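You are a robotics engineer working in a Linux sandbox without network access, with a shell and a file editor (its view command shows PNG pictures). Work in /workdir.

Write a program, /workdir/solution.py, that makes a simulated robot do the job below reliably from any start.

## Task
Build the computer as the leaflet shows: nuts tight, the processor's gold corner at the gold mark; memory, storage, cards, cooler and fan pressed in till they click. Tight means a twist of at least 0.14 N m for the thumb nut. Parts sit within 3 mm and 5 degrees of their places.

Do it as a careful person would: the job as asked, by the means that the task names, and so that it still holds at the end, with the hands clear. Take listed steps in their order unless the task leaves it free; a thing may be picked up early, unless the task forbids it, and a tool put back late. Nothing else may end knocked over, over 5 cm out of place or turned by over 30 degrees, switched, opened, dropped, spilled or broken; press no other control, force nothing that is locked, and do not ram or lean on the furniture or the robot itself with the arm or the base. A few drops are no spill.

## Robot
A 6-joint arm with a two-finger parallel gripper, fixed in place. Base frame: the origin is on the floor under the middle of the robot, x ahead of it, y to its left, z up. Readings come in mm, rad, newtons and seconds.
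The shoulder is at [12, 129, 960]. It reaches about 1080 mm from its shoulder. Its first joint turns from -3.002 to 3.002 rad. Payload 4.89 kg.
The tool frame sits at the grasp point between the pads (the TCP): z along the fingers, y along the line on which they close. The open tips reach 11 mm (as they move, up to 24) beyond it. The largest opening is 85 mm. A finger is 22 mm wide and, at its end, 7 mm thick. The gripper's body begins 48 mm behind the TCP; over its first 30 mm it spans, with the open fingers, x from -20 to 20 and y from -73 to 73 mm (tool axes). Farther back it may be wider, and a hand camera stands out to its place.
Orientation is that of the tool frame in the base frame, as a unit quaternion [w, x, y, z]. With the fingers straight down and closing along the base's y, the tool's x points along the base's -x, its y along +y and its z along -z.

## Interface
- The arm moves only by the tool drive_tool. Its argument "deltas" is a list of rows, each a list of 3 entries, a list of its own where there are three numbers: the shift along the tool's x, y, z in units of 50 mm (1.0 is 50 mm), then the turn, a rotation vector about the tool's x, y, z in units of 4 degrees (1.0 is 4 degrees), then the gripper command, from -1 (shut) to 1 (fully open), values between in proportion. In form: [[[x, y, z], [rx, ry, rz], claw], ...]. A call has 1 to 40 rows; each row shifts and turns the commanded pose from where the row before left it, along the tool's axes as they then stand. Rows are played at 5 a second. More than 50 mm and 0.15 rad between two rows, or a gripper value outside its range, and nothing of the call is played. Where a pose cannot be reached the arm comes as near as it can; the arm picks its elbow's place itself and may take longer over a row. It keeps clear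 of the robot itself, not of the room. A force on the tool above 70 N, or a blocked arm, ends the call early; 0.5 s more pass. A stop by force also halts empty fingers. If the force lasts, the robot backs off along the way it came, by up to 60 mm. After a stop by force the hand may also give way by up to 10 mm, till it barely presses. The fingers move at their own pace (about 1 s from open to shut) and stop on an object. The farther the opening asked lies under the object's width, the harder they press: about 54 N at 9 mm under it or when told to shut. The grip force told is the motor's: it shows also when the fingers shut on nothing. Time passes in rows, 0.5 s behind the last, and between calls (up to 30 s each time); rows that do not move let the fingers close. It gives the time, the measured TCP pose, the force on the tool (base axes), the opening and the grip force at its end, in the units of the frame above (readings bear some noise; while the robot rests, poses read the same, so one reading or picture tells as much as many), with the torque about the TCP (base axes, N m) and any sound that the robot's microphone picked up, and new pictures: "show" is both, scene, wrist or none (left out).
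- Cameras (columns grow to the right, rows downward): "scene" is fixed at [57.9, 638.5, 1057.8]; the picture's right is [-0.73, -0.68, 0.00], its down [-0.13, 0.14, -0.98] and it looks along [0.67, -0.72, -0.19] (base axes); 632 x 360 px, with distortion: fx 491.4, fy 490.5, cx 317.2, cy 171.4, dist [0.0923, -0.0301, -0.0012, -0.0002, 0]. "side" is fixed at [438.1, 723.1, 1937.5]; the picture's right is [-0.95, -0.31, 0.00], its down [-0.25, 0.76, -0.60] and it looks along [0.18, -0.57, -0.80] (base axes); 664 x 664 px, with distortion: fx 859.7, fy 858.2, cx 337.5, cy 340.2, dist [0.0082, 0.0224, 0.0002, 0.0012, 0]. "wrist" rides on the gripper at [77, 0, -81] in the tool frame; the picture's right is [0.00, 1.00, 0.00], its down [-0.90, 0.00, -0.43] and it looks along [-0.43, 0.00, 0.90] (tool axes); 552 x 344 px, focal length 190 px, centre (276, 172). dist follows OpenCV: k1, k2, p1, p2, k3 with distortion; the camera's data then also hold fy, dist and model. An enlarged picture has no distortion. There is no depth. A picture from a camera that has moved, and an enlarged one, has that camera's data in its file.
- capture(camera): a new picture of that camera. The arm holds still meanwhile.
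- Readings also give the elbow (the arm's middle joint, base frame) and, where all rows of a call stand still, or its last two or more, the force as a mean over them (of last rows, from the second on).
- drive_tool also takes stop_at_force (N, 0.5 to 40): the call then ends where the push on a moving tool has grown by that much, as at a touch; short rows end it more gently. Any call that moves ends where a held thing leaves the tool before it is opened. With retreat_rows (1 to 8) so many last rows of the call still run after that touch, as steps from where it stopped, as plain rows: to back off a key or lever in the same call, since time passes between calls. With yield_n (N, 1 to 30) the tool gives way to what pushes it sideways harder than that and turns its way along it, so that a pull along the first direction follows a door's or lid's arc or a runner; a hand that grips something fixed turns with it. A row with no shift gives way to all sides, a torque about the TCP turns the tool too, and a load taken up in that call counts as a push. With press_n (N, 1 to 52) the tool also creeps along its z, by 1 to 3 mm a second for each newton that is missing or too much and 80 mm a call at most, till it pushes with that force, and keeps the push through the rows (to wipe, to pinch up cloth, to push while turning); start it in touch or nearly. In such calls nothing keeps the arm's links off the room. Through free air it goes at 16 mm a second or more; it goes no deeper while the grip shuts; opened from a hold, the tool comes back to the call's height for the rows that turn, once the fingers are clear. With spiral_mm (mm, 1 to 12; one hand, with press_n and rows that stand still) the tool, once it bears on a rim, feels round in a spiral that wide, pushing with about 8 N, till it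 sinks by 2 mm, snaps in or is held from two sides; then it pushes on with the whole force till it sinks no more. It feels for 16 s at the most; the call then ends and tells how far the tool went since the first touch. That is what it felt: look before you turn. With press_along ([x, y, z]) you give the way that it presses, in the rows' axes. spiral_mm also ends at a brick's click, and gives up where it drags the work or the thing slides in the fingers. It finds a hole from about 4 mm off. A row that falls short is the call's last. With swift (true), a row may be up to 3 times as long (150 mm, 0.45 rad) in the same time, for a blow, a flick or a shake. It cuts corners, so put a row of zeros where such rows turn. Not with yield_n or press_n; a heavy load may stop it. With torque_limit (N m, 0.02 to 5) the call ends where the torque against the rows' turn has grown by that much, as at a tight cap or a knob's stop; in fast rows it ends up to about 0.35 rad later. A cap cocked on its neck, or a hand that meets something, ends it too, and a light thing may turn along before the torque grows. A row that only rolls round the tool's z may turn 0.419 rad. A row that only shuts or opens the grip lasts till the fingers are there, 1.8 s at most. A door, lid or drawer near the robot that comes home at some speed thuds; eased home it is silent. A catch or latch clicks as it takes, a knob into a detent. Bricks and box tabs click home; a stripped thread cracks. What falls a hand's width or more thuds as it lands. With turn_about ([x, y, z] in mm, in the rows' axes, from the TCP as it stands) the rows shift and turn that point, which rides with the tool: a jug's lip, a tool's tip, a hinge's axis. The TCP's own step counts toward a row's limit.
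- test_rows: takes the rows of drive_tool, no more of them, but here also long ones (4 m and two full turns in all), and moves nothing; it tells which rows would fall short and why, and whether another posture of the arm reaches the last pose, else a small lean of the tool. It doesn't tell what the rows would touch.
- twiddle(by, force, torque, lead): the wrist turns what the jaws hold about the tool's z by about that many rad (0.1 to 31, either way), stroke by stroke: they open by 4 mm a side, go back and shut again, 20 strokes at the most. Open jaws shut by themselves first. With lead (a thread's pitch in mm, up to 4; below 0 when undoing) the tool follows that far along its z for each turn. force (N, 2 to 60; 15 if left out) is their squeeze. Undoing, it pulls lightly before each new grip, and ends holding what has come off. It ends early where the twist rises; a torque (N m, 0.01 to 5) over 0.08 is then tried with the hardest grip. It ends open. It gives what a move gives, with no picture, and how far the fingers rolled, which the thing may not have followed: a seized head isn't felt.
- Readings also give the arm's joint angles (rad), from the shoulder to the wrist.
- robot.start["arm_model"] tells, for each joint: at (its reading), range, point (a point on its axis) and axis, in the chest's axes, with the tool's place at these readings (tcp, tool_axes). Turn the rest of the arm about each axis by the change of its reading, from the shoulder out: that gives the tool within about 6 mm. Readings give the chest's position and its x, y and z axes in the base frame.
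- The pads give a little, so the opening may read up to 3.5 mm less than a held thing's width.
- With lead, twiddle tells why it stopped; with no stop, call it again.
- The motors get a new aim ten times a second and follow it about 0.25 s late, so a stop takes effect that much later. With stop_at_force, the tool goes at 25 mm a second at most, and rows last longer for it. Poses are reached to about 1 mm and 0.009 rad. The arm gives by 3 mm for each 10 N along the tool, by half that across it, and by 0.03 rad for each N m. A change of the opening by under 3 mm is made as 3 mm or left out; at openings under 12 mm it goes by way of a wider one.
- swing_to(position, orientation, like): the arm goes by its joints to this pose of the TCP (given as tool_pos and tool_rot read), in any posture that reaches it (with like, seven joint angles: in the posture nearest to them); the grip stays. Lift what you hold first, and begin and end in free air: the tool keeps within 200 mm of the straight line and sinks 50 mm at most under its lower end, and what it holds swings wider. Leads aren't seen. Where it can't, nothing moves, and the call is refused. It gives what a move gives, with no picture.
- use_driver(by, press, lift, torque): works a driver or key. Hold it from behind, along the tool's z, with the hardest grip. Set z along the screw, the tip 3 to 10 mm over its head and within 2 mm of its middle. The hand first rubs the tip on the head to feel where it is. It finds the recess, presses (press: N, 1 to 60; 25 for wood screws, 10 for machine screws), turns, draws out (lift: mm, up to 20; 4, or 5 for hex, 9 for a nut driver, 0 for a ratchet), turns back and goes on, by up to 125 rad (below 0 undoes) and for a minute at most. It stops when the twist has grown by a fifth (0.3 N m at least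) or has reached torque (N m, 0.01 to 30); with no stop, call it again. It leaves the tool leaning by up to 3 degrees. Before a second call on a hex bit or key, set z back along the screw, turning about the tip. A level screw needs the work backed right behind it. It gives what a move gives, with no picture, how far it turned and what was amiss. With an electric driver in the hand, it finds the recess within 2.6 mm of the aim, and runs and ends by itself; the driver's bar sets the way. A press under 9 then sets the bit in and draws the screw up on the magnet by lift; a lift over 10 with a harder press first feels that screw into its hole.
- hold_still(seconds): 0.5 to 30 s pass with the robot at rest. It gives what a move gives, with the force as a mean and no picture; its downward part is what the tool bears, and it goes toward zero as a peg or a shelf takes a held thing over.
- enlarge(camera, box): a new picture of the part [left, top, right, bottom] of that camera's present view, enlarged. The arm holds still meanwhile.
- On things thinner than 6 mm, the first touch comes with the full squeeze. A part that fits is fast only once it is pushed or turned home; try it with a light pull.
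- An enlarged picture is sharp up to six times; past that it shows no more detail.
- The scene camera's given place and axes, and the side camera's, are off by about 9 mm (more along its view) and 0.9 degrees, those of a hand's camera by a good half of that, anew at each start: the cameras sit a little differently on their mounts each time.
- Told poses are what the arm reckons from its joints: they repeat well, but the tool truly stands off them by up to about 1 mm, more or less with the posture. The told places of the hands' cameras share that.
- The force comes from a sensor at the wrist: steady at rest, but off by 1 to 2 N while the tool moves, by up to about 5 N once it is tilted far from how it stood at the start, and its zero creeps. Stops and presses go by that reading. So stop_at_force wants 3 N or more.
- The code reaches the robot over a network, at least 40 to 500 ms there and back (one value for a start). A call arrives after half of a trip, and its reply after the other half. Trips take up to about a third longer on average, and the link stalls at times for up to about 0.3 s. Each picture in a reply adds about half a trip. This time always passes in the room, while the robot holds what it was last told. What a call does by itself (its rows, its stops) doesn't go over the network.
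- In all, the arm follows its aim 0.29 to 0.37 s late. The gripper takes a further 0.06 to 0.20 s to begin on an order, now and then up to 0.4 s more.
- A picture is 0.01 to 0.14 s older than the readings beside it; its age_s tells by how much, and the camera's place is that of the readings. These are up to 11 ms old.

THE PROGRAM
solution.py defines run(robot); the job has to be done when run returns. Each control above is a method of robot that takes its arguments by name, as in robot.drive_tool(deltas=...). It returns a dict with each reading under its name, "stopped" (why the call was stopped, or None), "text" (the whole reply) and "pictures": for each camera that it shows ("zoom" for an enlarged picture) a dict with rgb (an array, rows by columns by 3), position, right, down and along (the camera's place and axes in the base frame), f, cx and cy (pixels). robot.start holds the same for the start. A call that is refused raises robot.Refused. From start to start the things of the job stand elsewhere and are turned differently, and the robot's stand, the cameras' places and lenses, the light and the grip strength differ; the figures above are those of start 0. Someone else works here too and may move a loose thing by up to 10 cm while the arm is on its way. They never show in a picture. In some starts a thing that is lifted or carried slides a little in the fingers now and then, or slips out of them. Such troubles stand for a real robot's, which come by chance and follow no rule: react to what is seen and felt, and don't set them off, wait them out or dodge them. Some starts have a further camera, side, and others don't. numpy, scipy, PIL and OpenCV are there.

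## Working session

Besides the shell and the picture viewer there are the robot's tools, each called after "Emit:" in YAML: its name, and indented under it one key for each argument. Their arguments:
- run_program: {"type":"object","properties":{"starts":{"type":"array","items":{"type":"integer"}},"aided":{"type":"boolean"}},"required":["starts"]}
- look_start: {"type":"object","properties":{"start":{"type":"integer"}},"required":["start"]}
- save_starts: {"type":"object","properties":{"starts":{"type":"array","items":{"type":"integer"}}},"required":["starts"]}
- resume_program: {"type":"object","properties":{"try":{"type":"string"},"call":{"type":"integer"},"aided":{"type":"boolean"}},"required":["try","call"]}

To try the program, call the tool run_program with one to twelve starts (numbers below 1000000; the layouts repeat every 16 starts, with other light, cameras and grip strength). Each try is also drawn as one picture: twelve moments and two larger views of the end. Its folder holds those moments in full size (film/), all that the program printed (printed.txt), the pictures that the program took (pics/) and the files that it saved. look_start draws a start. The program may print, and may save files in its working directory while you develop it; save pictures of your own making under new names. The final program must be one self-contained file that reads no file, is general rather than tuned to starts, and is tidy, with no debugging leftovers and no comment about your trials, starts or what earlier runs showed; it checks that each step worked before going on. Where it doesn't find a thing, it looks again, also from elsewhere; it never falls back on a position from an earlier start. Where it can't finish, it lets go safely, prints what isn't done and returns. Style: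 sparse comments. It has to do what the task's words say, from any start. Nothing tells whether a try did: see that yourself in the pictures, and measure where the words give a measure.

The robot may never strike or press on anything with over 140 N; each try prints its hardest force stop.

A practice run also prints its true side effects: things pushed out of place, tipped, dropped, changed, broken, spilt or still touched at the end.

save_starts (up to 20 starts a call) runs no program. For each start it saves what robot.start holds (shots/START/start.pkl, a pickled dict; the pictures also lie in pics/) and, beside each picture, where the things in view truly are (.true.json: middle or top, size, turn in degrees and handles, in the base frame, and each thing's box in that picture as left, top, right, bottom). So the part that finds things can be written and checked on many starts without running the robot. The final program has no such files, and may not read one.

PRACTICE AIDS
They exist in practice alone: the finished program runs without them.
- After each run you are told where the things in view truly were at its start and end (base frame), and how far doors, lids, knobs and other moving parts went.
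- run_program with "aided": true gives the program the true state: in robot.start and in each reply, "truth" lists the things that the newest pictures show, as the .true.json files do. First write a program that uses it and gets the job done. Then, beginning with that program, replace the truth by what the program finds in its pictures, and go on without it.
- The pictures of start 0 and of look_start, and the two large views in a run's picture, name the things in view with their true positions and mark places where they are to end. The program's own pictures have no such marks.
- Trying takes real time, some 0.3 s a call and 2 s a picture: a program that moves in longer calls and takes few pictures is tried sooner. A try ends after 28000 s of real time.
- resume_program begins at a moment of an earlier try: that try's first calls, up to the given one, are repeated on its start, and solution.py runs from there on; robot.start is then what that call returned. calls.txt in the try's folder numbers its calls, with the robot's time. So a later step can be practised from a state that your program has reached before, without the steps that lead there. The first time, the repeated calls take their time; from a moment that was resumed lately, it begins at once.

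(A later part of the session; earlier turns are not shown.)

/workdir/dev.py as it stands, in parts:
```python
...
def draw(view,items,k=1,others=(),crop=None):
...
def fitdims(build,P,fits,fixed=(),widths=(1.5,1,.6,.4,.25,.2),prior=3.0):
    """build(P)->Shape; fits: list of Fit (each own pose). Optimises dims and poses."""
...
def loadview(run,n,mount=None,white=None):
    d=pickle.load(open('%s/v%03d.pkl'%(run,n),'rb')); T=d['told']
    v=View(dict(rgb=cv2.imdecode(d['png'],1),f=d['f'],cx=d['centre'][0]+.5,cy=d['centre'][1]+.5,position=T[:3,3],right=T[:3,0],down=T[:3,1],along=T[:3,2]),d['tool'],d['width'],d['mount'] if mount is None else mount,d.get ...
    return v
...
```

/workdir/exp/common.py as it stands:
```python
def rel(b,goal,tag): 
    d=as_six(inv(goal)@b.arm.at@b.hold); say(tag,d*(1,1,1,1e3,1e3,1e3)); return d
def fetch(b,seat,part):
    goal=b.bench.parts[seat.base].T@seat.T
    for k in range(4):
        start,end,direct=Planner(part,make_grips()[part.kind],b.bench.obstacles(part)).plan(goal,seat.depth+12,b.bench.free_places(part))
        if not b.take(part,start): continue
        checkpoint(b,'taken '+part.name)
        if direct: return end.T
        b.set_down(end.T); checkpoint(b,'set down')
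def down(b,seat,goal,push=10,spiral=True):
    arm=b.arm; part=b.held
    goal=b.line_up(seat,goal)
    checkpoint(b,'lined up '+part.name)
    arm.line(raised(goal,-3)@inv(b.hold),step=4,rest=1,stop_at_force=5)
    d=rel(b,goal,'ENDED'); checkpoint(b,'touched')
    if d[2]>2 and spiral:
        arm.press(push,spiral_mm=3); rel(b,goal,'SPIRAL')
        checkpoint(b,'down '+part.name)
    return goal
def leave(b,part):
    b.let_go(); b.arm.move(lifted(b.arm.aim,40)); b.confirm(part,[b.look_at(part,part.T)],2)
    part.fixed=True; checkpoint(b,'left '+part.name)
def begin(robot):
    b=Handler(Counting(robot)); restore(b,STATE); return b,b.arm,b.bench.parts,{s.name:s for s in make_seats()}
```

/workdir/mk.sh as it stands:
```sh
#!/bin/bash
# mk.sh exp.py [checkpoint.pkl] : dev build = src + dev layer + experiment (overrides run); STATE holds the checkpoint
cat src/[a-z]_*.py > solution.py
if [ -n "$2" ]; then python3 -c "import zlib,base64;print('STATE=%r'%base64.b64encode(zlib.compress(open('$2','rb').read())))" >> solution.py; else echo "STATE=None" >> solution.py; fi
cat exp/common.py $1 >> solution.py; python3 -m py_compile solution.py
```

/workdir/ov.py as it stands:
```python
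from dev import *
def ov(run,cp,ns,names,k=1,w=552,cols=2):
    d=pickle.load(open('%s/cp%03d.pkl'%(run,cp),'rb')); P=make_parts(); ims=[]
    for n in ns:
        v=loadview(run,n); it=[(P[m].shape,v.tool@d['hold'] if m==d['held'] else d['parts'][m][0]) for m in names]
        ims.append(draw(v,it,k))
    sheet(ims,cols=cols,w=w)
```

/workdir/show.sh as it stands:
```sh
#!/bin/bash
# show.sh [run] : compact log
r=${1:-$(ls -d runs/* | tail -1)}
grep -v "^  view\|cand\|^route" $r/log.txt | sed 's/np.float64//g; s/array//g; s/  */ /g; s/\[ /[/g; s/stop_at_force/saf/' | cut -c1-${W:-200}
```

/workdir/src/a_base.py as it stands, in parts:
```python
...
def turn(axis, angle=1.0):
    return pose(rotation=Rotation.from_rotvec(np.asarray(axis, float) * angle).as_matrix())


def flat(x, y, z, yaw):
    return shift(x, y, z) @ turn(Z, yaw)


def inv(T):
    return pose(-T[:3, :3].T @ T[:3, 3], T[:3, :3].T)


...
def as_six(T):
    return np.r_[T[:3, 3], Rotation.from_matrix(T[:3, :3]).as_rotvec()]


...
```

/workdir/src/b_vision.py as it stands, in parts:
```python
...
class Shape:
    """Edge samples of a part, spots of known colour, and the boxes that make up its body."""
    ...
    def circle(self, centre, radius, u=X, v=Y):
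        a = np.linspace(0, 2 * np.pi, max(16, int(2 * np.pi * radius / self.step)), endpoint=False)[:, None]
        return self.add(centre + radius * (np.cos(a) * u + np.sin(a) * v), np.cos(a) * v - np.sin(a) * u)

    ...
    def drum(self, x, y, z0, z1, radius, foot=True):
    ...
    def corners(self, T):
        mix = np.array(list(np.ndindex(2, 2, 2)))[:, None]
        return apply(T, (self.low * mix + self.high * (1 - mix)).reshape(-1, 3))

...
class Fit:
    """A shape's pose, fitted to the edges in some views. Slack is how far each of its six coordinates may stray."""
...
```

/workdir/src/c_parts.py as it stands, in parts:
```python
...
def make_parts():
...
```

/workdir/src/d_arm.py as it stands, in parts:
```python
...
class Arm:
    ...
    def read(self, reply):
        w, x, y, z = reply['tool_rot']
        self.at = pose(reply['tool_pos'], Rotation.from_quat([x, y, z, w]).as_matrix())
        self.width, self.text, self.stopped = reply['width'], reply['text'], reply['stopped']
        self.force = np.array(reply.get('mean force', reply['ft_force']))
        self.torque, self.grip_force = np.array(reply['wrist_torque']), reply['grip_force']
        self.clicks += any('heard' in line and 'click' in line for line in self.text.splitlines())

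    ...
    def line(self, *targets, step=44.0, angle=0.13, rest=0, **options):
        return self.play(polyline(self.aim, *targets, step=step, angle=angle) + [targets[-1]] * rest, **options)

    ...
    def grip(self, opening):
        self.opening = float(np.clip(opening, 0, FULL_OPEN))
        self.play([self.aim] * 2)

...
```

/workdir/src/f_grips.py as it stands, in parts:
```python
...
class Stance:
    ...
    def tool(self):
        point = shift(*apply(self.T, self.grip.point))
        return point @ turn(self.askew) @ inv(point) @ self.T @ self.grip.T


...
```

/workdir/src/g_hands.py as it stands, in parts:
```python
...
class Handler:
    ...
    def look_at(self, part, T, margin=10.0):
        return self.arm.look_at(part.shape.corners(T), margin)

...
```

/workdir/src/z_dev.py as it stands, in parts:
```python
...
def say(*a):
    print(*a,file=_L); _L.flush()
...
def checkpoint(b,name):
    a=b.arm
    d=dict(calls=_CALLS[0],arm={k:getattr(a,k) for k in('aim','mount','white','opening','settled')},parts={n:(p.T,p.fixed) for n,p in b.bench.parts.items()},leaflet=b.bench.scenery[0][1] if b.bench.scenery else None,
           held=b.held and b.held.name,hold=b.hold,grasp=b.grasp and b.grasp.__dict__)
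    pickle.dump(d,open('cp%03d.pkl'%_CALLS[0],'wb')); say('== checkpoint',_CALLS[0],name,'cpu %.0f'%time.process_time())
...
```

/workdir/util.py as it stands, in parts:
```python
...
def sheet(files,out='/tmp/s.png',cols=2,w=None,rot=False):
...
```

Emit:
resume_program:
  try: "runs/014_start10"
  call: 130

```text
start 10: the program ran to its end; ended at 258 s after 23 calls; force stops 0; side effects: pc nut0 is still touched; picture: runs/015_start10/film.png
truly, at the start (base frame, mm): mainboard middle [760.0, 324.0, 756.0], turned 101.0 degrees; spacer middle [482.0, 328.0, 747.0], turned 73.0 degrees; spacer middle [549.0, -58.0, 747.0], turned 31.0 degrees; spacer middle [510.0, -350.0, 747.0], turned 158.0 degrees; spacer middle [564.0, 45.0, 747.0], turned 25.0 degrees; processor middle [552.0, 175.0, 754.0], turned -90.0 degrees; power supply middle [606.0, -382.0, 781.0], turned -3.0 degrees; drive middle [775.0, -405.0, 778.0], turned 0.0 degrees; thumb nut middle [547.0, -180.0, 747.0], turned -179.0 degrees; thumb nut middle [505.0, -60.0, 747.0], turned -81.0 degrees; thumb nut middle [556.0, -115.0, 747.0], turned -116.0 degrees; thumb nut middle [616.0, -262.0, 747.0], turned 152.0 degrees; storage module middle [518.0, -452.0, 747.0], turned 76.0 degrees; memory stick middle [689.0, -365.0, 761.0], turned 0.0 degrees; memory stick middle [729.0, -365.0, 761.0], turned 0.0 degrees; cooler middle [564.0, 369.0, 782.0], turned -166.0 degrees
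truly, at the end (base frame, mm): mainboard middle [722.0, -5.0, 780.0], turned -90.0 degrees; spacer middle [627.0, 94.0, 757.0], turned 51.0 degrees; spacer middle [627.0, -104.0, 757.0], turned 30.0 degrees; spacer middle [815.0, -104.0, 757.0], turned -152.0 degrees; spacer middle [815.0, 94.0, 757.0], turned 24.0 degrees; processor middle [552.0, 175.0, 754.0], turned -90.0 degrees; power supply middle [606.0, -382.0, 781.0], turned -3.0 degrees; drive middle [775.0, -405.0, 778.0], turned 0.0 degrees; thumb nut middle [628.0, 94.0, 778.0], turned -153.0 degrees; thumb nut middle [505.0, -60.0, 747.0], turned -81.0 degrees; thumb nut middle [556.0, -115.0, 747.0], turned -116.0 degrees; thumb nut middle [616.0, -262.0, 747.0], turned 152.0 degrees; storage module middle [518.0, -452.0, 747.0], turned 76.0 degrees; memory stick middle [689.0, -365.0, 761.0], turned 0.0 degrees; memory stick middle [729.0, -365.0, 761.0], turned 0.0 degrees; cooler middle [564.0, 369.0, 782.0], turned -166.0 degrees
```

```bash
cd /workdir && ./show.sh
```

```text
 #131 229.7 n6 at [723.9 91.7 837.8] e [0.1 0.2 0.2] [2 -3 1] F [-0.8 0.1 -3.1] M [0.22 -0.12 -0.02] w 23.9 g 60 
held mainboard [0.18 0.05 0.02 -0.83 0.58 1.26] sup 0.67 q 0.66 1884 sig [0.1 0.08 0.17]
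held mainboard [3.2 0.29 -0.69 -4.34 -6.37 -4.85] sup 0.84 q 0.82 1885 sig [0.07 0.06 0.14]
base tray [0. 0.06 0.02 0.02 -0.03 0.16] sup 1.00 7 sig [1.5 1.17 0.66]
 #133 231.5 n2 at [727.4 91.4 816.8] e [0.3 0.1 -0.1] [2 5 4] F [-1. 0.2 -3.3] M [0.21 -0.16 -0.02] w 23.9 g 60 
held mainboard [0.12 -0.01 0.05 1.03 -1.26 -3.3 ] sup 0.87 q 0.85 1888 sig [0.07 0.06 0.13]
held mainboard [0.12 -0.01 0.06 1.05 -1.23 -3.29] sup 0.87 q 0.85 1888 sig [0.07 0.06 0.14]
base tray [-0.22 -0.38 -0.02 -0.01 0.14 2.35] sup 0.88 65 sig [0.35 0.28 0.46]
 #135 233.4 n2 at [726.2 91.7 816.7] e [-0.4 0.2 -0.3] [1 -4 -3] F [-0.6 -0.2 -3.4] M [0.27 -0.1 -0.02] w 23.9 g 60 
== checkpoint 135 lined up mainboard cpu 2
 #136 235.4 n7 at [726.5 91.2 800.1] e [-0.1 -0.3 4.1] [-1 -2 -5] F [-0.7 0.6 -3.2] M [0.15 -0.11 -0.03] w 23.9 g 60 {'saf': 5} stopped in row 7: touch
ENDED [0.31 -0.59 1.18 2.4 -0.84 -5.45]
== checkpoint 136 touched cpu 2
 #137 236.7 n2 at [726.8 91.2 800.2] e [0.2 -0.3 0.1] [-1 -2 -3] F [-0.7 -0. -0.2] M [0.02 -0.09 -0.02] w 30.4 g 0 
 #138 237.8 n2 at [726.8 91.2 840.6] e [0.2 -0.3 0.5] [-1 -2 -3] F [-1. 0. 0.3] M [0. -0.14 -0.04] w 30.4 g 0 
confirm mainboard [0.48 0.01 -0.63 0. 0. 0. ] q 0.89 2314
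== checkpoint 139 left mainboard cpu 2
board in tray [0.08 -0.43 14.54 0. -0. -0. ]
PLAN nut 1 (((0, 0, 13), 0, 0), 0) 0.0 True 0
 #140 241.5 n13 at [546. -182.2 862. ] e [-0. -0.6 -0.8] [-1 3 0] F [-0.7 0.3 0.4] M [-0.04 -0.1 -0.01] w 33.2 g 0 
confirm nut 1 [-0.17 0.67 0.76 0. -0. 0. ] q 0.84 144
 #142 245.2 n14 at [545.9 -180. 798.5] e [0. 0.9 -0.1] [6 -2 0] F [-0.9 -0.2 0.6] M [0.02 -0.13 -0.02] w 33.2 g 0 {'saf': 5} 
confirm nut 1 [-0.08 0.02 -0.09 0. -0. 0. ] q 0.85 145
 #144 247.7 n8 at [545.4 -179.4 768.2] e [-0.4 1.5 -0.3] [6 -2 0] F [0.1 0.2 0.4] M [-0.03 0. -0.02] w 33.2 g 0 {'saf': 5} 
 #145 249.3 n2 at [545.4 -179.4 768.3] e [-0.4 1.5 -0.2] [6 -2 0] F [-0. 0. 0.5] M [0. -0.04 -0.01] w 20.9 g 59 
 #146 250.7 n3 at [545.9 -179.8 788.7] e [0.1 1.1 0.2] [6 -2 0] F [-0.2 0.5 0.2] M [-0.07 -0.04 -0.03] w 20.9 g 60 
== checkpoint 146 taken nut 1 cpu 2
 #147 254.0 n13 at [626.5 92.2 828. ] e [-0.1 -0.5 -1.2] [-1 0 -1] F [-1. 0.3 1.2] M [-0.04 -0.14 -0.02] w 20.9 g 60 
held nut 1 [0.19 -0.57 0.03 -3.37 0.03 0.01] sup 0.72 q 0.61 118 sig [0.38 0.11 0.41]
held nut 1 [-5.45 -0.24 6.3 5.25 -224.09 0.22] sup 0.73 q 0.71 120 sig [0.46 0.12 0.88]
base tray [0.1 -0.41 -0.15 -0.01 -0.16 -0.23] sup 1.00 58 sig [0.13 0.3 0.67]
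 #149 255.3 n2 at [626.7 93.2 808.8] e [0.2 0. -0.3] [2 0 -1] F [-0.5 0.1 0.1] M [-0.01 -0.08 -0.01] w 20.9 g 60 
held nut 1 [0.34 -0.19 0.06 -2.77 5.28 -0.31] sup 0.80 q 0.68 117 sig [0.37 0.11 0.39]
held nut 1 [-4.86 0.22 6.01 2.47 -169.74 -0.13] sup 0.75 q 0.73 121 sig [0.49 0.12 0.79]
base tray [0.15 -0.1 -0.03 0. -0.03 0.42] sup 0.98 45 sig [0.16 0.34 0.68]
 #151 256.6 n2 at [626.6 93.3 808.8] e [-0.1 0.1 -0.3] [-1 -1 -1] F [-0.7 0.4 0.3] M [-0.04 -0.11 -0.01] w 20.9 g 60 
== checkpoint 151 lined up nut 1 cpu 3
 #152 258.1 n6 at [626.2 93.9 799. ] e [-0.5 0.7 9.3] [1 -1 -1] F [-0.7 -0.1 0.8] M [0.17 -0.08 -0.04] w 20.9 g 59 {'saf': 5} stopped in row 5: touch
ENDED [-0.55 0.66 6.27 1.69 -1.13 -0.64]
== checkpoint 152 touched cpu 3
== checkpoint 153 nut on cpu 3
```

```bash
cd /workdir && python3 - <<'E'
from ov import *
run='runs/015_start10'
d=pickle.load(open(run+'/cp151.pkl','rb')); P=make_parts(); ims=[]
v=loadview(run,143); ims.append(v.rgb)
for n in (148,150,153):
    v=loadview(run,n); ims.append(draw(v,[(P['nut 1'].shape,v.tool@d['hold'])],1) if n==150 else v.rgb)
sheet(ims,cols=2,w=640)
E
cat > exp/e7.py <<'E'
def run(robot):
    b,arm,P,S=begin(robot)
    goal=P['tray'].T@S['nut 1'].T
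    for k in range(3):
        r=arm.robot.twiddle(by=20,force=15,torque=0.3,lead=1.0); arm.read(r); say(r['text']); rel(b,goal,'after')
        arm.look_at(P['nut 1'].shape.corners(goal),15)
        if 'twist' in r['text'] and 'no stop' not in r['text']: break
    checkpoint(b,'twiddled')
E
./mk.sh exp/e7.py runs/015_start10/cp153.pkl
```

```text
(no output)
```

View /tmp/s.png

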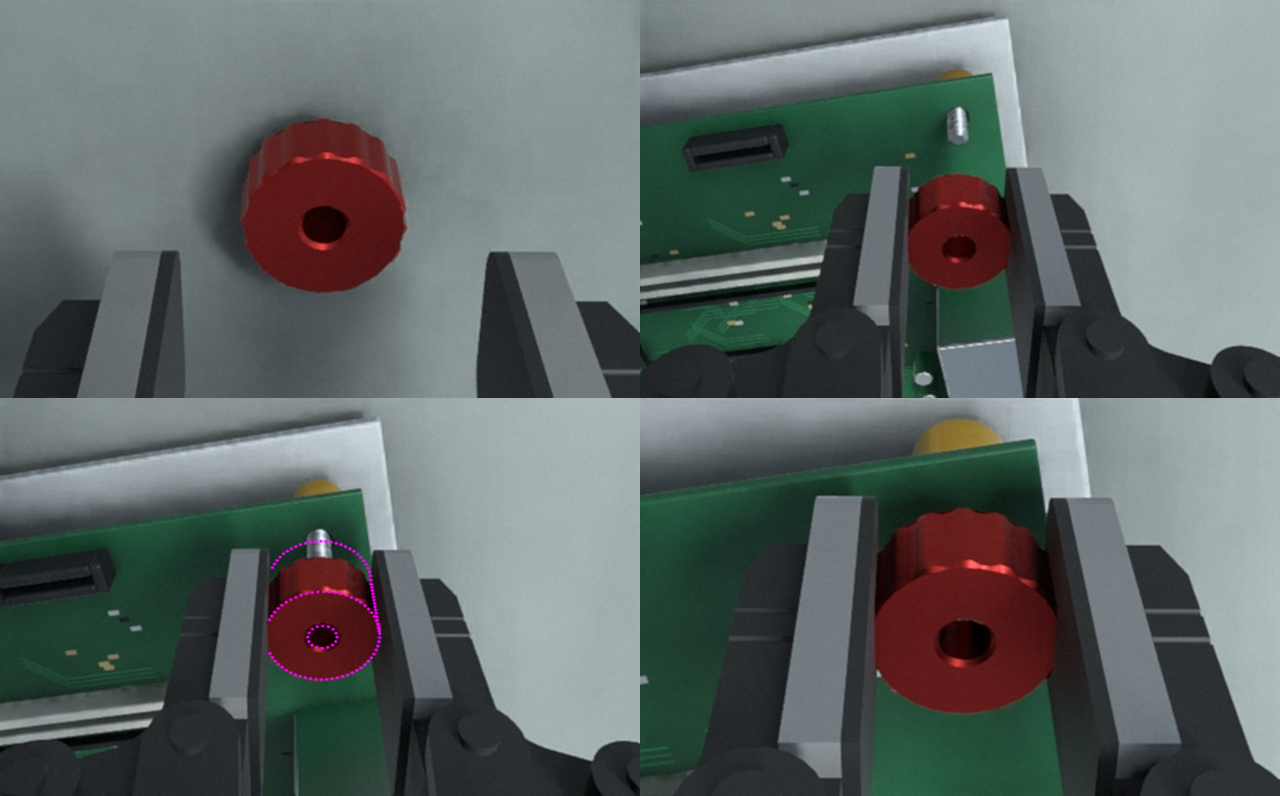

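Emit:
resume_program:
  try: "runs/015_start10"
  call: 153

```text
start 10: the program ran to its end; ended at 422 s after 6 calls; force stops 0; side effects: none; picture: runs/016_start10/film.png
truly, at the start (base frame, mm): mainboard middle [760.0, 324.0, 756.0], turned 101.0 degrees; spacer middle [482.0, 328.0, 747.0], turned 73.0 degrees; spacer middle [549.0, -58.0, 747.0], turned 31.0 degrees; spacer middle [510.0, -350.0, 747.0], turned 158.0 degrees; spacer middle [564.0, 45.0, 747.0], turned 25.0 degrees; processor middle [552.0, 175.0, 754.0], turned -90.0 degrees; power supply middle [606.0, -382.0, 781.0], turned -3.0 degrees; drive middle [775.0, -405.0, 778.0], turned 0.0 degrees; thumb nut middle [547.0, -180.0, 747.0], turned -179.0 degrees; thumb nut middle [505.0, -60.0, 747.0], turned -81.0 degrees; thumb nut middle [556.0, -115.0, 747.0], turned -116.0 degrees; thumb nut middle [616.0, -262.0, 747.0], turned 152.0 degrees; storage module middle [518.0, -452.0, 747.0], turned 76.0 degrees; memory stick middle [689.0, -365.0, 761.0], turned 0.0 degrees; memory stick middle [729.0, -365.0, 761.0], turned 0.0 degrees; cooler middle [564.0, 369.0, 782.0], turned -166.0 degrees
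truly, at the end (base frame, mm): mainboard middle [722.0, -5.0, 780.0], turned -90.0 degrees; spacer middle [627.0, 94.0, 757.0], turned 51.0 degrees; spacer middle [627.0, -104.0, 757.0], turned 30.0 degrees; spacer middle [815.0, 94.0, 757.0], turned 24.0 degrees; processor middle [552.0, 175.0, 754.0], turned -90.0 degrees; power supply middle [606.0, -382.0, 781.0], turned -3.0 degrees; drive middle [775.0, -405.0, 778.0], turned 0.0 degrees; thumb nut middle [628.0, 94.0, 773.0], turned 180.0 degrees; thumb nut middle [505.0, -60.0, 747.0], turned -81.0 degrees; thumb nut middle [556.0, -115.0, 747.0], turned -116.0 degrees; thumb nut middle [616.0, -262.0, 747.0], turned 152.0 degrees; storage module middle [518.0, -452.0, 747.0], turned 76.0 degrees; memory stick middle [689.0, -365.0, 761.0], turned 0.0 degrees; memory stick middle [729.0, -365.0, 761.0], turned 0.0 degrees; cooler middle [564.0, 369.0, 782.0], turned -166.0 degrees; cooler fan middle [562.0, 253.0, 780.0], turned -99.0 degrees
```

```bash
cd /workdir && W=500 ./show.sh
```

```text
time: 322.9
tool_pos: [627.7, 93.2, 797.3]
tool_rot: [-0.002, 0.985, 0.172, -0.007]
ft_force: [-1.0, 0.0, -0.5]
mean force: [-0.92, 0.11, -0.27]
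wrist_torque: [0.0, -0.15, 0.0]
width: 31.2
grip_force: 0.0
joint angles: [-0.073, 0.496, 0.0, 1.918, 2.4, 1.569, 2.723]
elbow: [262.0, -8.1, 1334.0]
chest position: [-0.0, -0.0, 960.0]
chest axes: [[1.0, 0.0, 0.0], [0.0, 1.0, 0.0], [0.0, 0.0, 1.0]]
fingers rolled: 18.326
strokes: 7
after [-1.07 -1.36 4.39 -14.41 -5.85 -1223.76]
time: 385.9
tool_pos: [628.1, 93.5, 796.1]
tool_rot: [-0.003, 0.967, 0.255, 0.001]
ft_force: [-0.1, 0.1, 0.1]
mean force: [-0.13, 0.1, 0.16]
wrist_torque: [-0.02, -0.02, -0.01]
width: 31.2
grip_force: 0.1
joint angles: [-0.075, 0.496, 0.0, 1.929, 2.424, 1.566, 2.55]
elbow: [262.0, -8.1, 1334.0]
chest position: [-0.0, -0.0, 960.0]
chest axes: [[1.0, 0.0, 0.0], [0.0, 1.0, 0.0], [0.0, 0.0, 1.0]]
fingers rolled: 15.533
strokes: 6
after [-1.36 -0.62 3.18 -4.12 8.06 -1053.88]
time: 421.4
tool_pos: [628.1, 93.5, 796.5]
tool_rot: [-0.005, -0.129, 0.992, 0.0]
ft_force: [-0.4, 0.1, 0.5]
mean force: [-0.34, 0.19, 0.1]
wrist_torque: [-0.02, -0.05, -0.01]
width: 31.2
grip_force: 0.1
joint angles: [-0.072, 0.497, 0.0, 1.922, 2.409, 1.573, -0.33]
elbow: [263.0, -8.1, 1332.9]
chest position: [-0.0, -0.0, 960.0]
chest axes: [[1.0, 0.0, 0.0], [0.0, 1.0, 0.0], [0.0, 0.0, 1.0]]
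fingers rolled: 4.136
strokes: 4
stopped: the twist at the wrist rose to the torque asked for
after [-0.36 0.75 3.56 -12.46 14.61 1830.65]
== checkpoint 159 twiddled cpu 1
```

```bash
cd /workdir && cat > exp/e8.py <<'E'
def run(robot):
    b,arm,P,S=begin(robot)
    arm.aim=arm.at.copy()
    arm.grip(0)
    A=arm.aim
    for a in (-0.05,-0.1,-0.15,-0.2,-0.3,-0.4,-0.6,-0.8,-0.6,-0.4,-0.3,-0.2,-0.15,-0.1,-0.05,0,0.05,0.1,0.15,0.2,0.3,0.4,0.5,0.6,0.8,1.0,1.3):
        arm.line(A@turn(Z,a),angle=0.1,rest=1); say('a',a,'turned %.3f'%as_six(inv(A)@arm.at)[5],arm.torque[2])
E
./mk.sh exp/e8.py runs/016_start10/cp159.pkl
python3 - <<'E'
from ov import *
run='runs/015_start10'
d=pickle.load(open(run+'/cp146.pkl','rb'))
def build(P):
    s=Shape(1).drum(0,0,P['z0'],P['h'],P['r']).circle((0,0,P['h']),P['b']); return s
T=flat(*d['parts']['nut 1'][0][:3,3],0)
vs=[loadview(run,n) for n in (141,143)]
P=dict(z0=4.5,h=14.5,r=10.2,b=3.0)
f=Fit(build(P),T,vs,(2,2,1e-3,1e-6,1e-6,1e-6))
P=fitdims(build,P,[f]); print(f.T[:3,3],T[:3,3],d['parts']['tray'][0][:3,3])
sheet([draw(v,[(build(P),f.T)],2,crop=40) for v in vs]+[loadview('runs/016_start10',159).rgb],cols=3,w=400)
E
```

```text
z0=4.92? h=14.18? r=10.43 b=2.83
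[ 546.02 -181.05  741.03] [ 545.8  -180.86  741.03] [721.85  -6.47 750.36]
```

Emit:
resume_program:
  try: "runs/016_start10"
  call: 159

```text
start 10: the program ran to its end; ended at 456 s after 28 calls; force stops 0; side effects: pc nut0 is still touched; picture: runs/017_start10/film.png
truly, at the start (base frame, mm): mainboard middle [760.0, 324.0, 756.0], turned 101.0 degrees; spacer middle [482.0, 328.0, 747.0], turned 73.0 degrees; spacer middle [549.0, -58.0, 747.0], turned 31.0 degrees; spacer middle [510.0, -350.0, 747.0], turned 158.0 degrees; spacer middle [564.0, 45.0, 747.0], turned 25.0 degrees; processor middle [552.0, 175.0, 754.0], turned -90.0 degrees; power supply middle [606.0, -382.0, 781.0], turned -3.0 degrees; drive middle [775.0, -405.0, 778.0], turned 0.0 degrees; thumb nut middle [547.0, -180.0, 747.0], turned -179.0 degrees; thumb nut middle [505.0, -60.0, 747.0], turned -81.0 degrees; thumb nut middle [556.0, -115.0, 747.0], turned -116.0 degrees; thumb nut middle [616.0, -262.0, 747.0], turned 152.0 degrees; storage module middle [518.0, -452.0, 747.0], turned 76.0 degrees; memory stick middle [689.0, -365.0, 761.0], turned 0.0 degrees; memory stick middle [729.0, -365.0, 761.0], turned 0.0 degrees; cooler middle [564.0, 369.0, 782.0], turned -166.0 degrees
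truly, at the end (base frame, mm): mainboard middle [721.0, -5.0, 780.0], turned -90.0 degrees; spacer middle [627.0, 94.0, 757.0], turned 51.0 degrees; spacer middle [815.0, 94.0, 757.0], turned 24.0 degrees; processor middle [552.0, 175.0, 754.0], turned -90.0 degrees; power supply middle [606.0, -382.0, 781.0], turned -3.0 degrees; drive middle [775.0, -405.0, 778.0], turned 0.0 degrees; thumb nut middle [628.0, 94.0, 773.0], turned 159.0 degrees; thumb nut middle [505.0, -60.0, 747.0], turned -81.0 degrees; thumb nut middle [556.0, -115.0, 747.0], turned -116.0 degrees; thumb nut middle [616.0, -262.0, 747.0], turned 152.0 degrees; storage module middle [518.0, -452.0, 747.0], turned 76.0 degrees; memory stick middle [689.0, -365.0, 761.0], turned 0.0 degrees; memory stick middle [729.0, -365.0, 761.0], turned 0.0 degrees; cooler middle [564.0, 369.0, 782.0], turned -166.0 degrees; cooler fan middle [562.0, 253.0, 780.0], turned -99.0 degrees; graphics card middle [821.0, -367.0, 782.0], turned -90.0 degrees
```

```bash
cd /workdir; ./show.sh | grep "^a\|heard\|stop"
```

```text
a -0.05 turned -0.042 -0.21
a -0.1 turned -0.093 -0.08
a -0.15 turned -0.142 -0.18
a -0.2 turned -0.193 -0.21
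a -0.3 turned -0.296 -0.1
a -0.4 turned -0.393 -0.16
a -0.6 turned -0.600 -0.04
a -0.8 turned -0.798 -0.04
a -0.6 turned -0.602 -0.01
a -0.4 turned -0.405 0.11
a -0.3 turned -0.305 0.12
a -0.2 turned -0.210 0.11
a -0.15 turned -0.159 0.22
a -0.1 turned -0.108 0.17
a -0.05 turned -0.059 0.25
a 0 turned -0.008 0.21
a 0.05 turned 0.038 0.29
a 0.1 turned 0.090 0.25
a 0.15 turned 0.139 0.31
a 0.2 turned 0.189 0.23
a 0.3 turned 0.289 0.34
a 0.4 turned 0.385 0.35
a 0.5 turned 0.487 0.42
a 0.6 turned 0.588 0.2
a 0.8 turned 0.797 0.06
a 1.0 turned 0.989 0.33
a 1.3 turned 1.292 0.11
```

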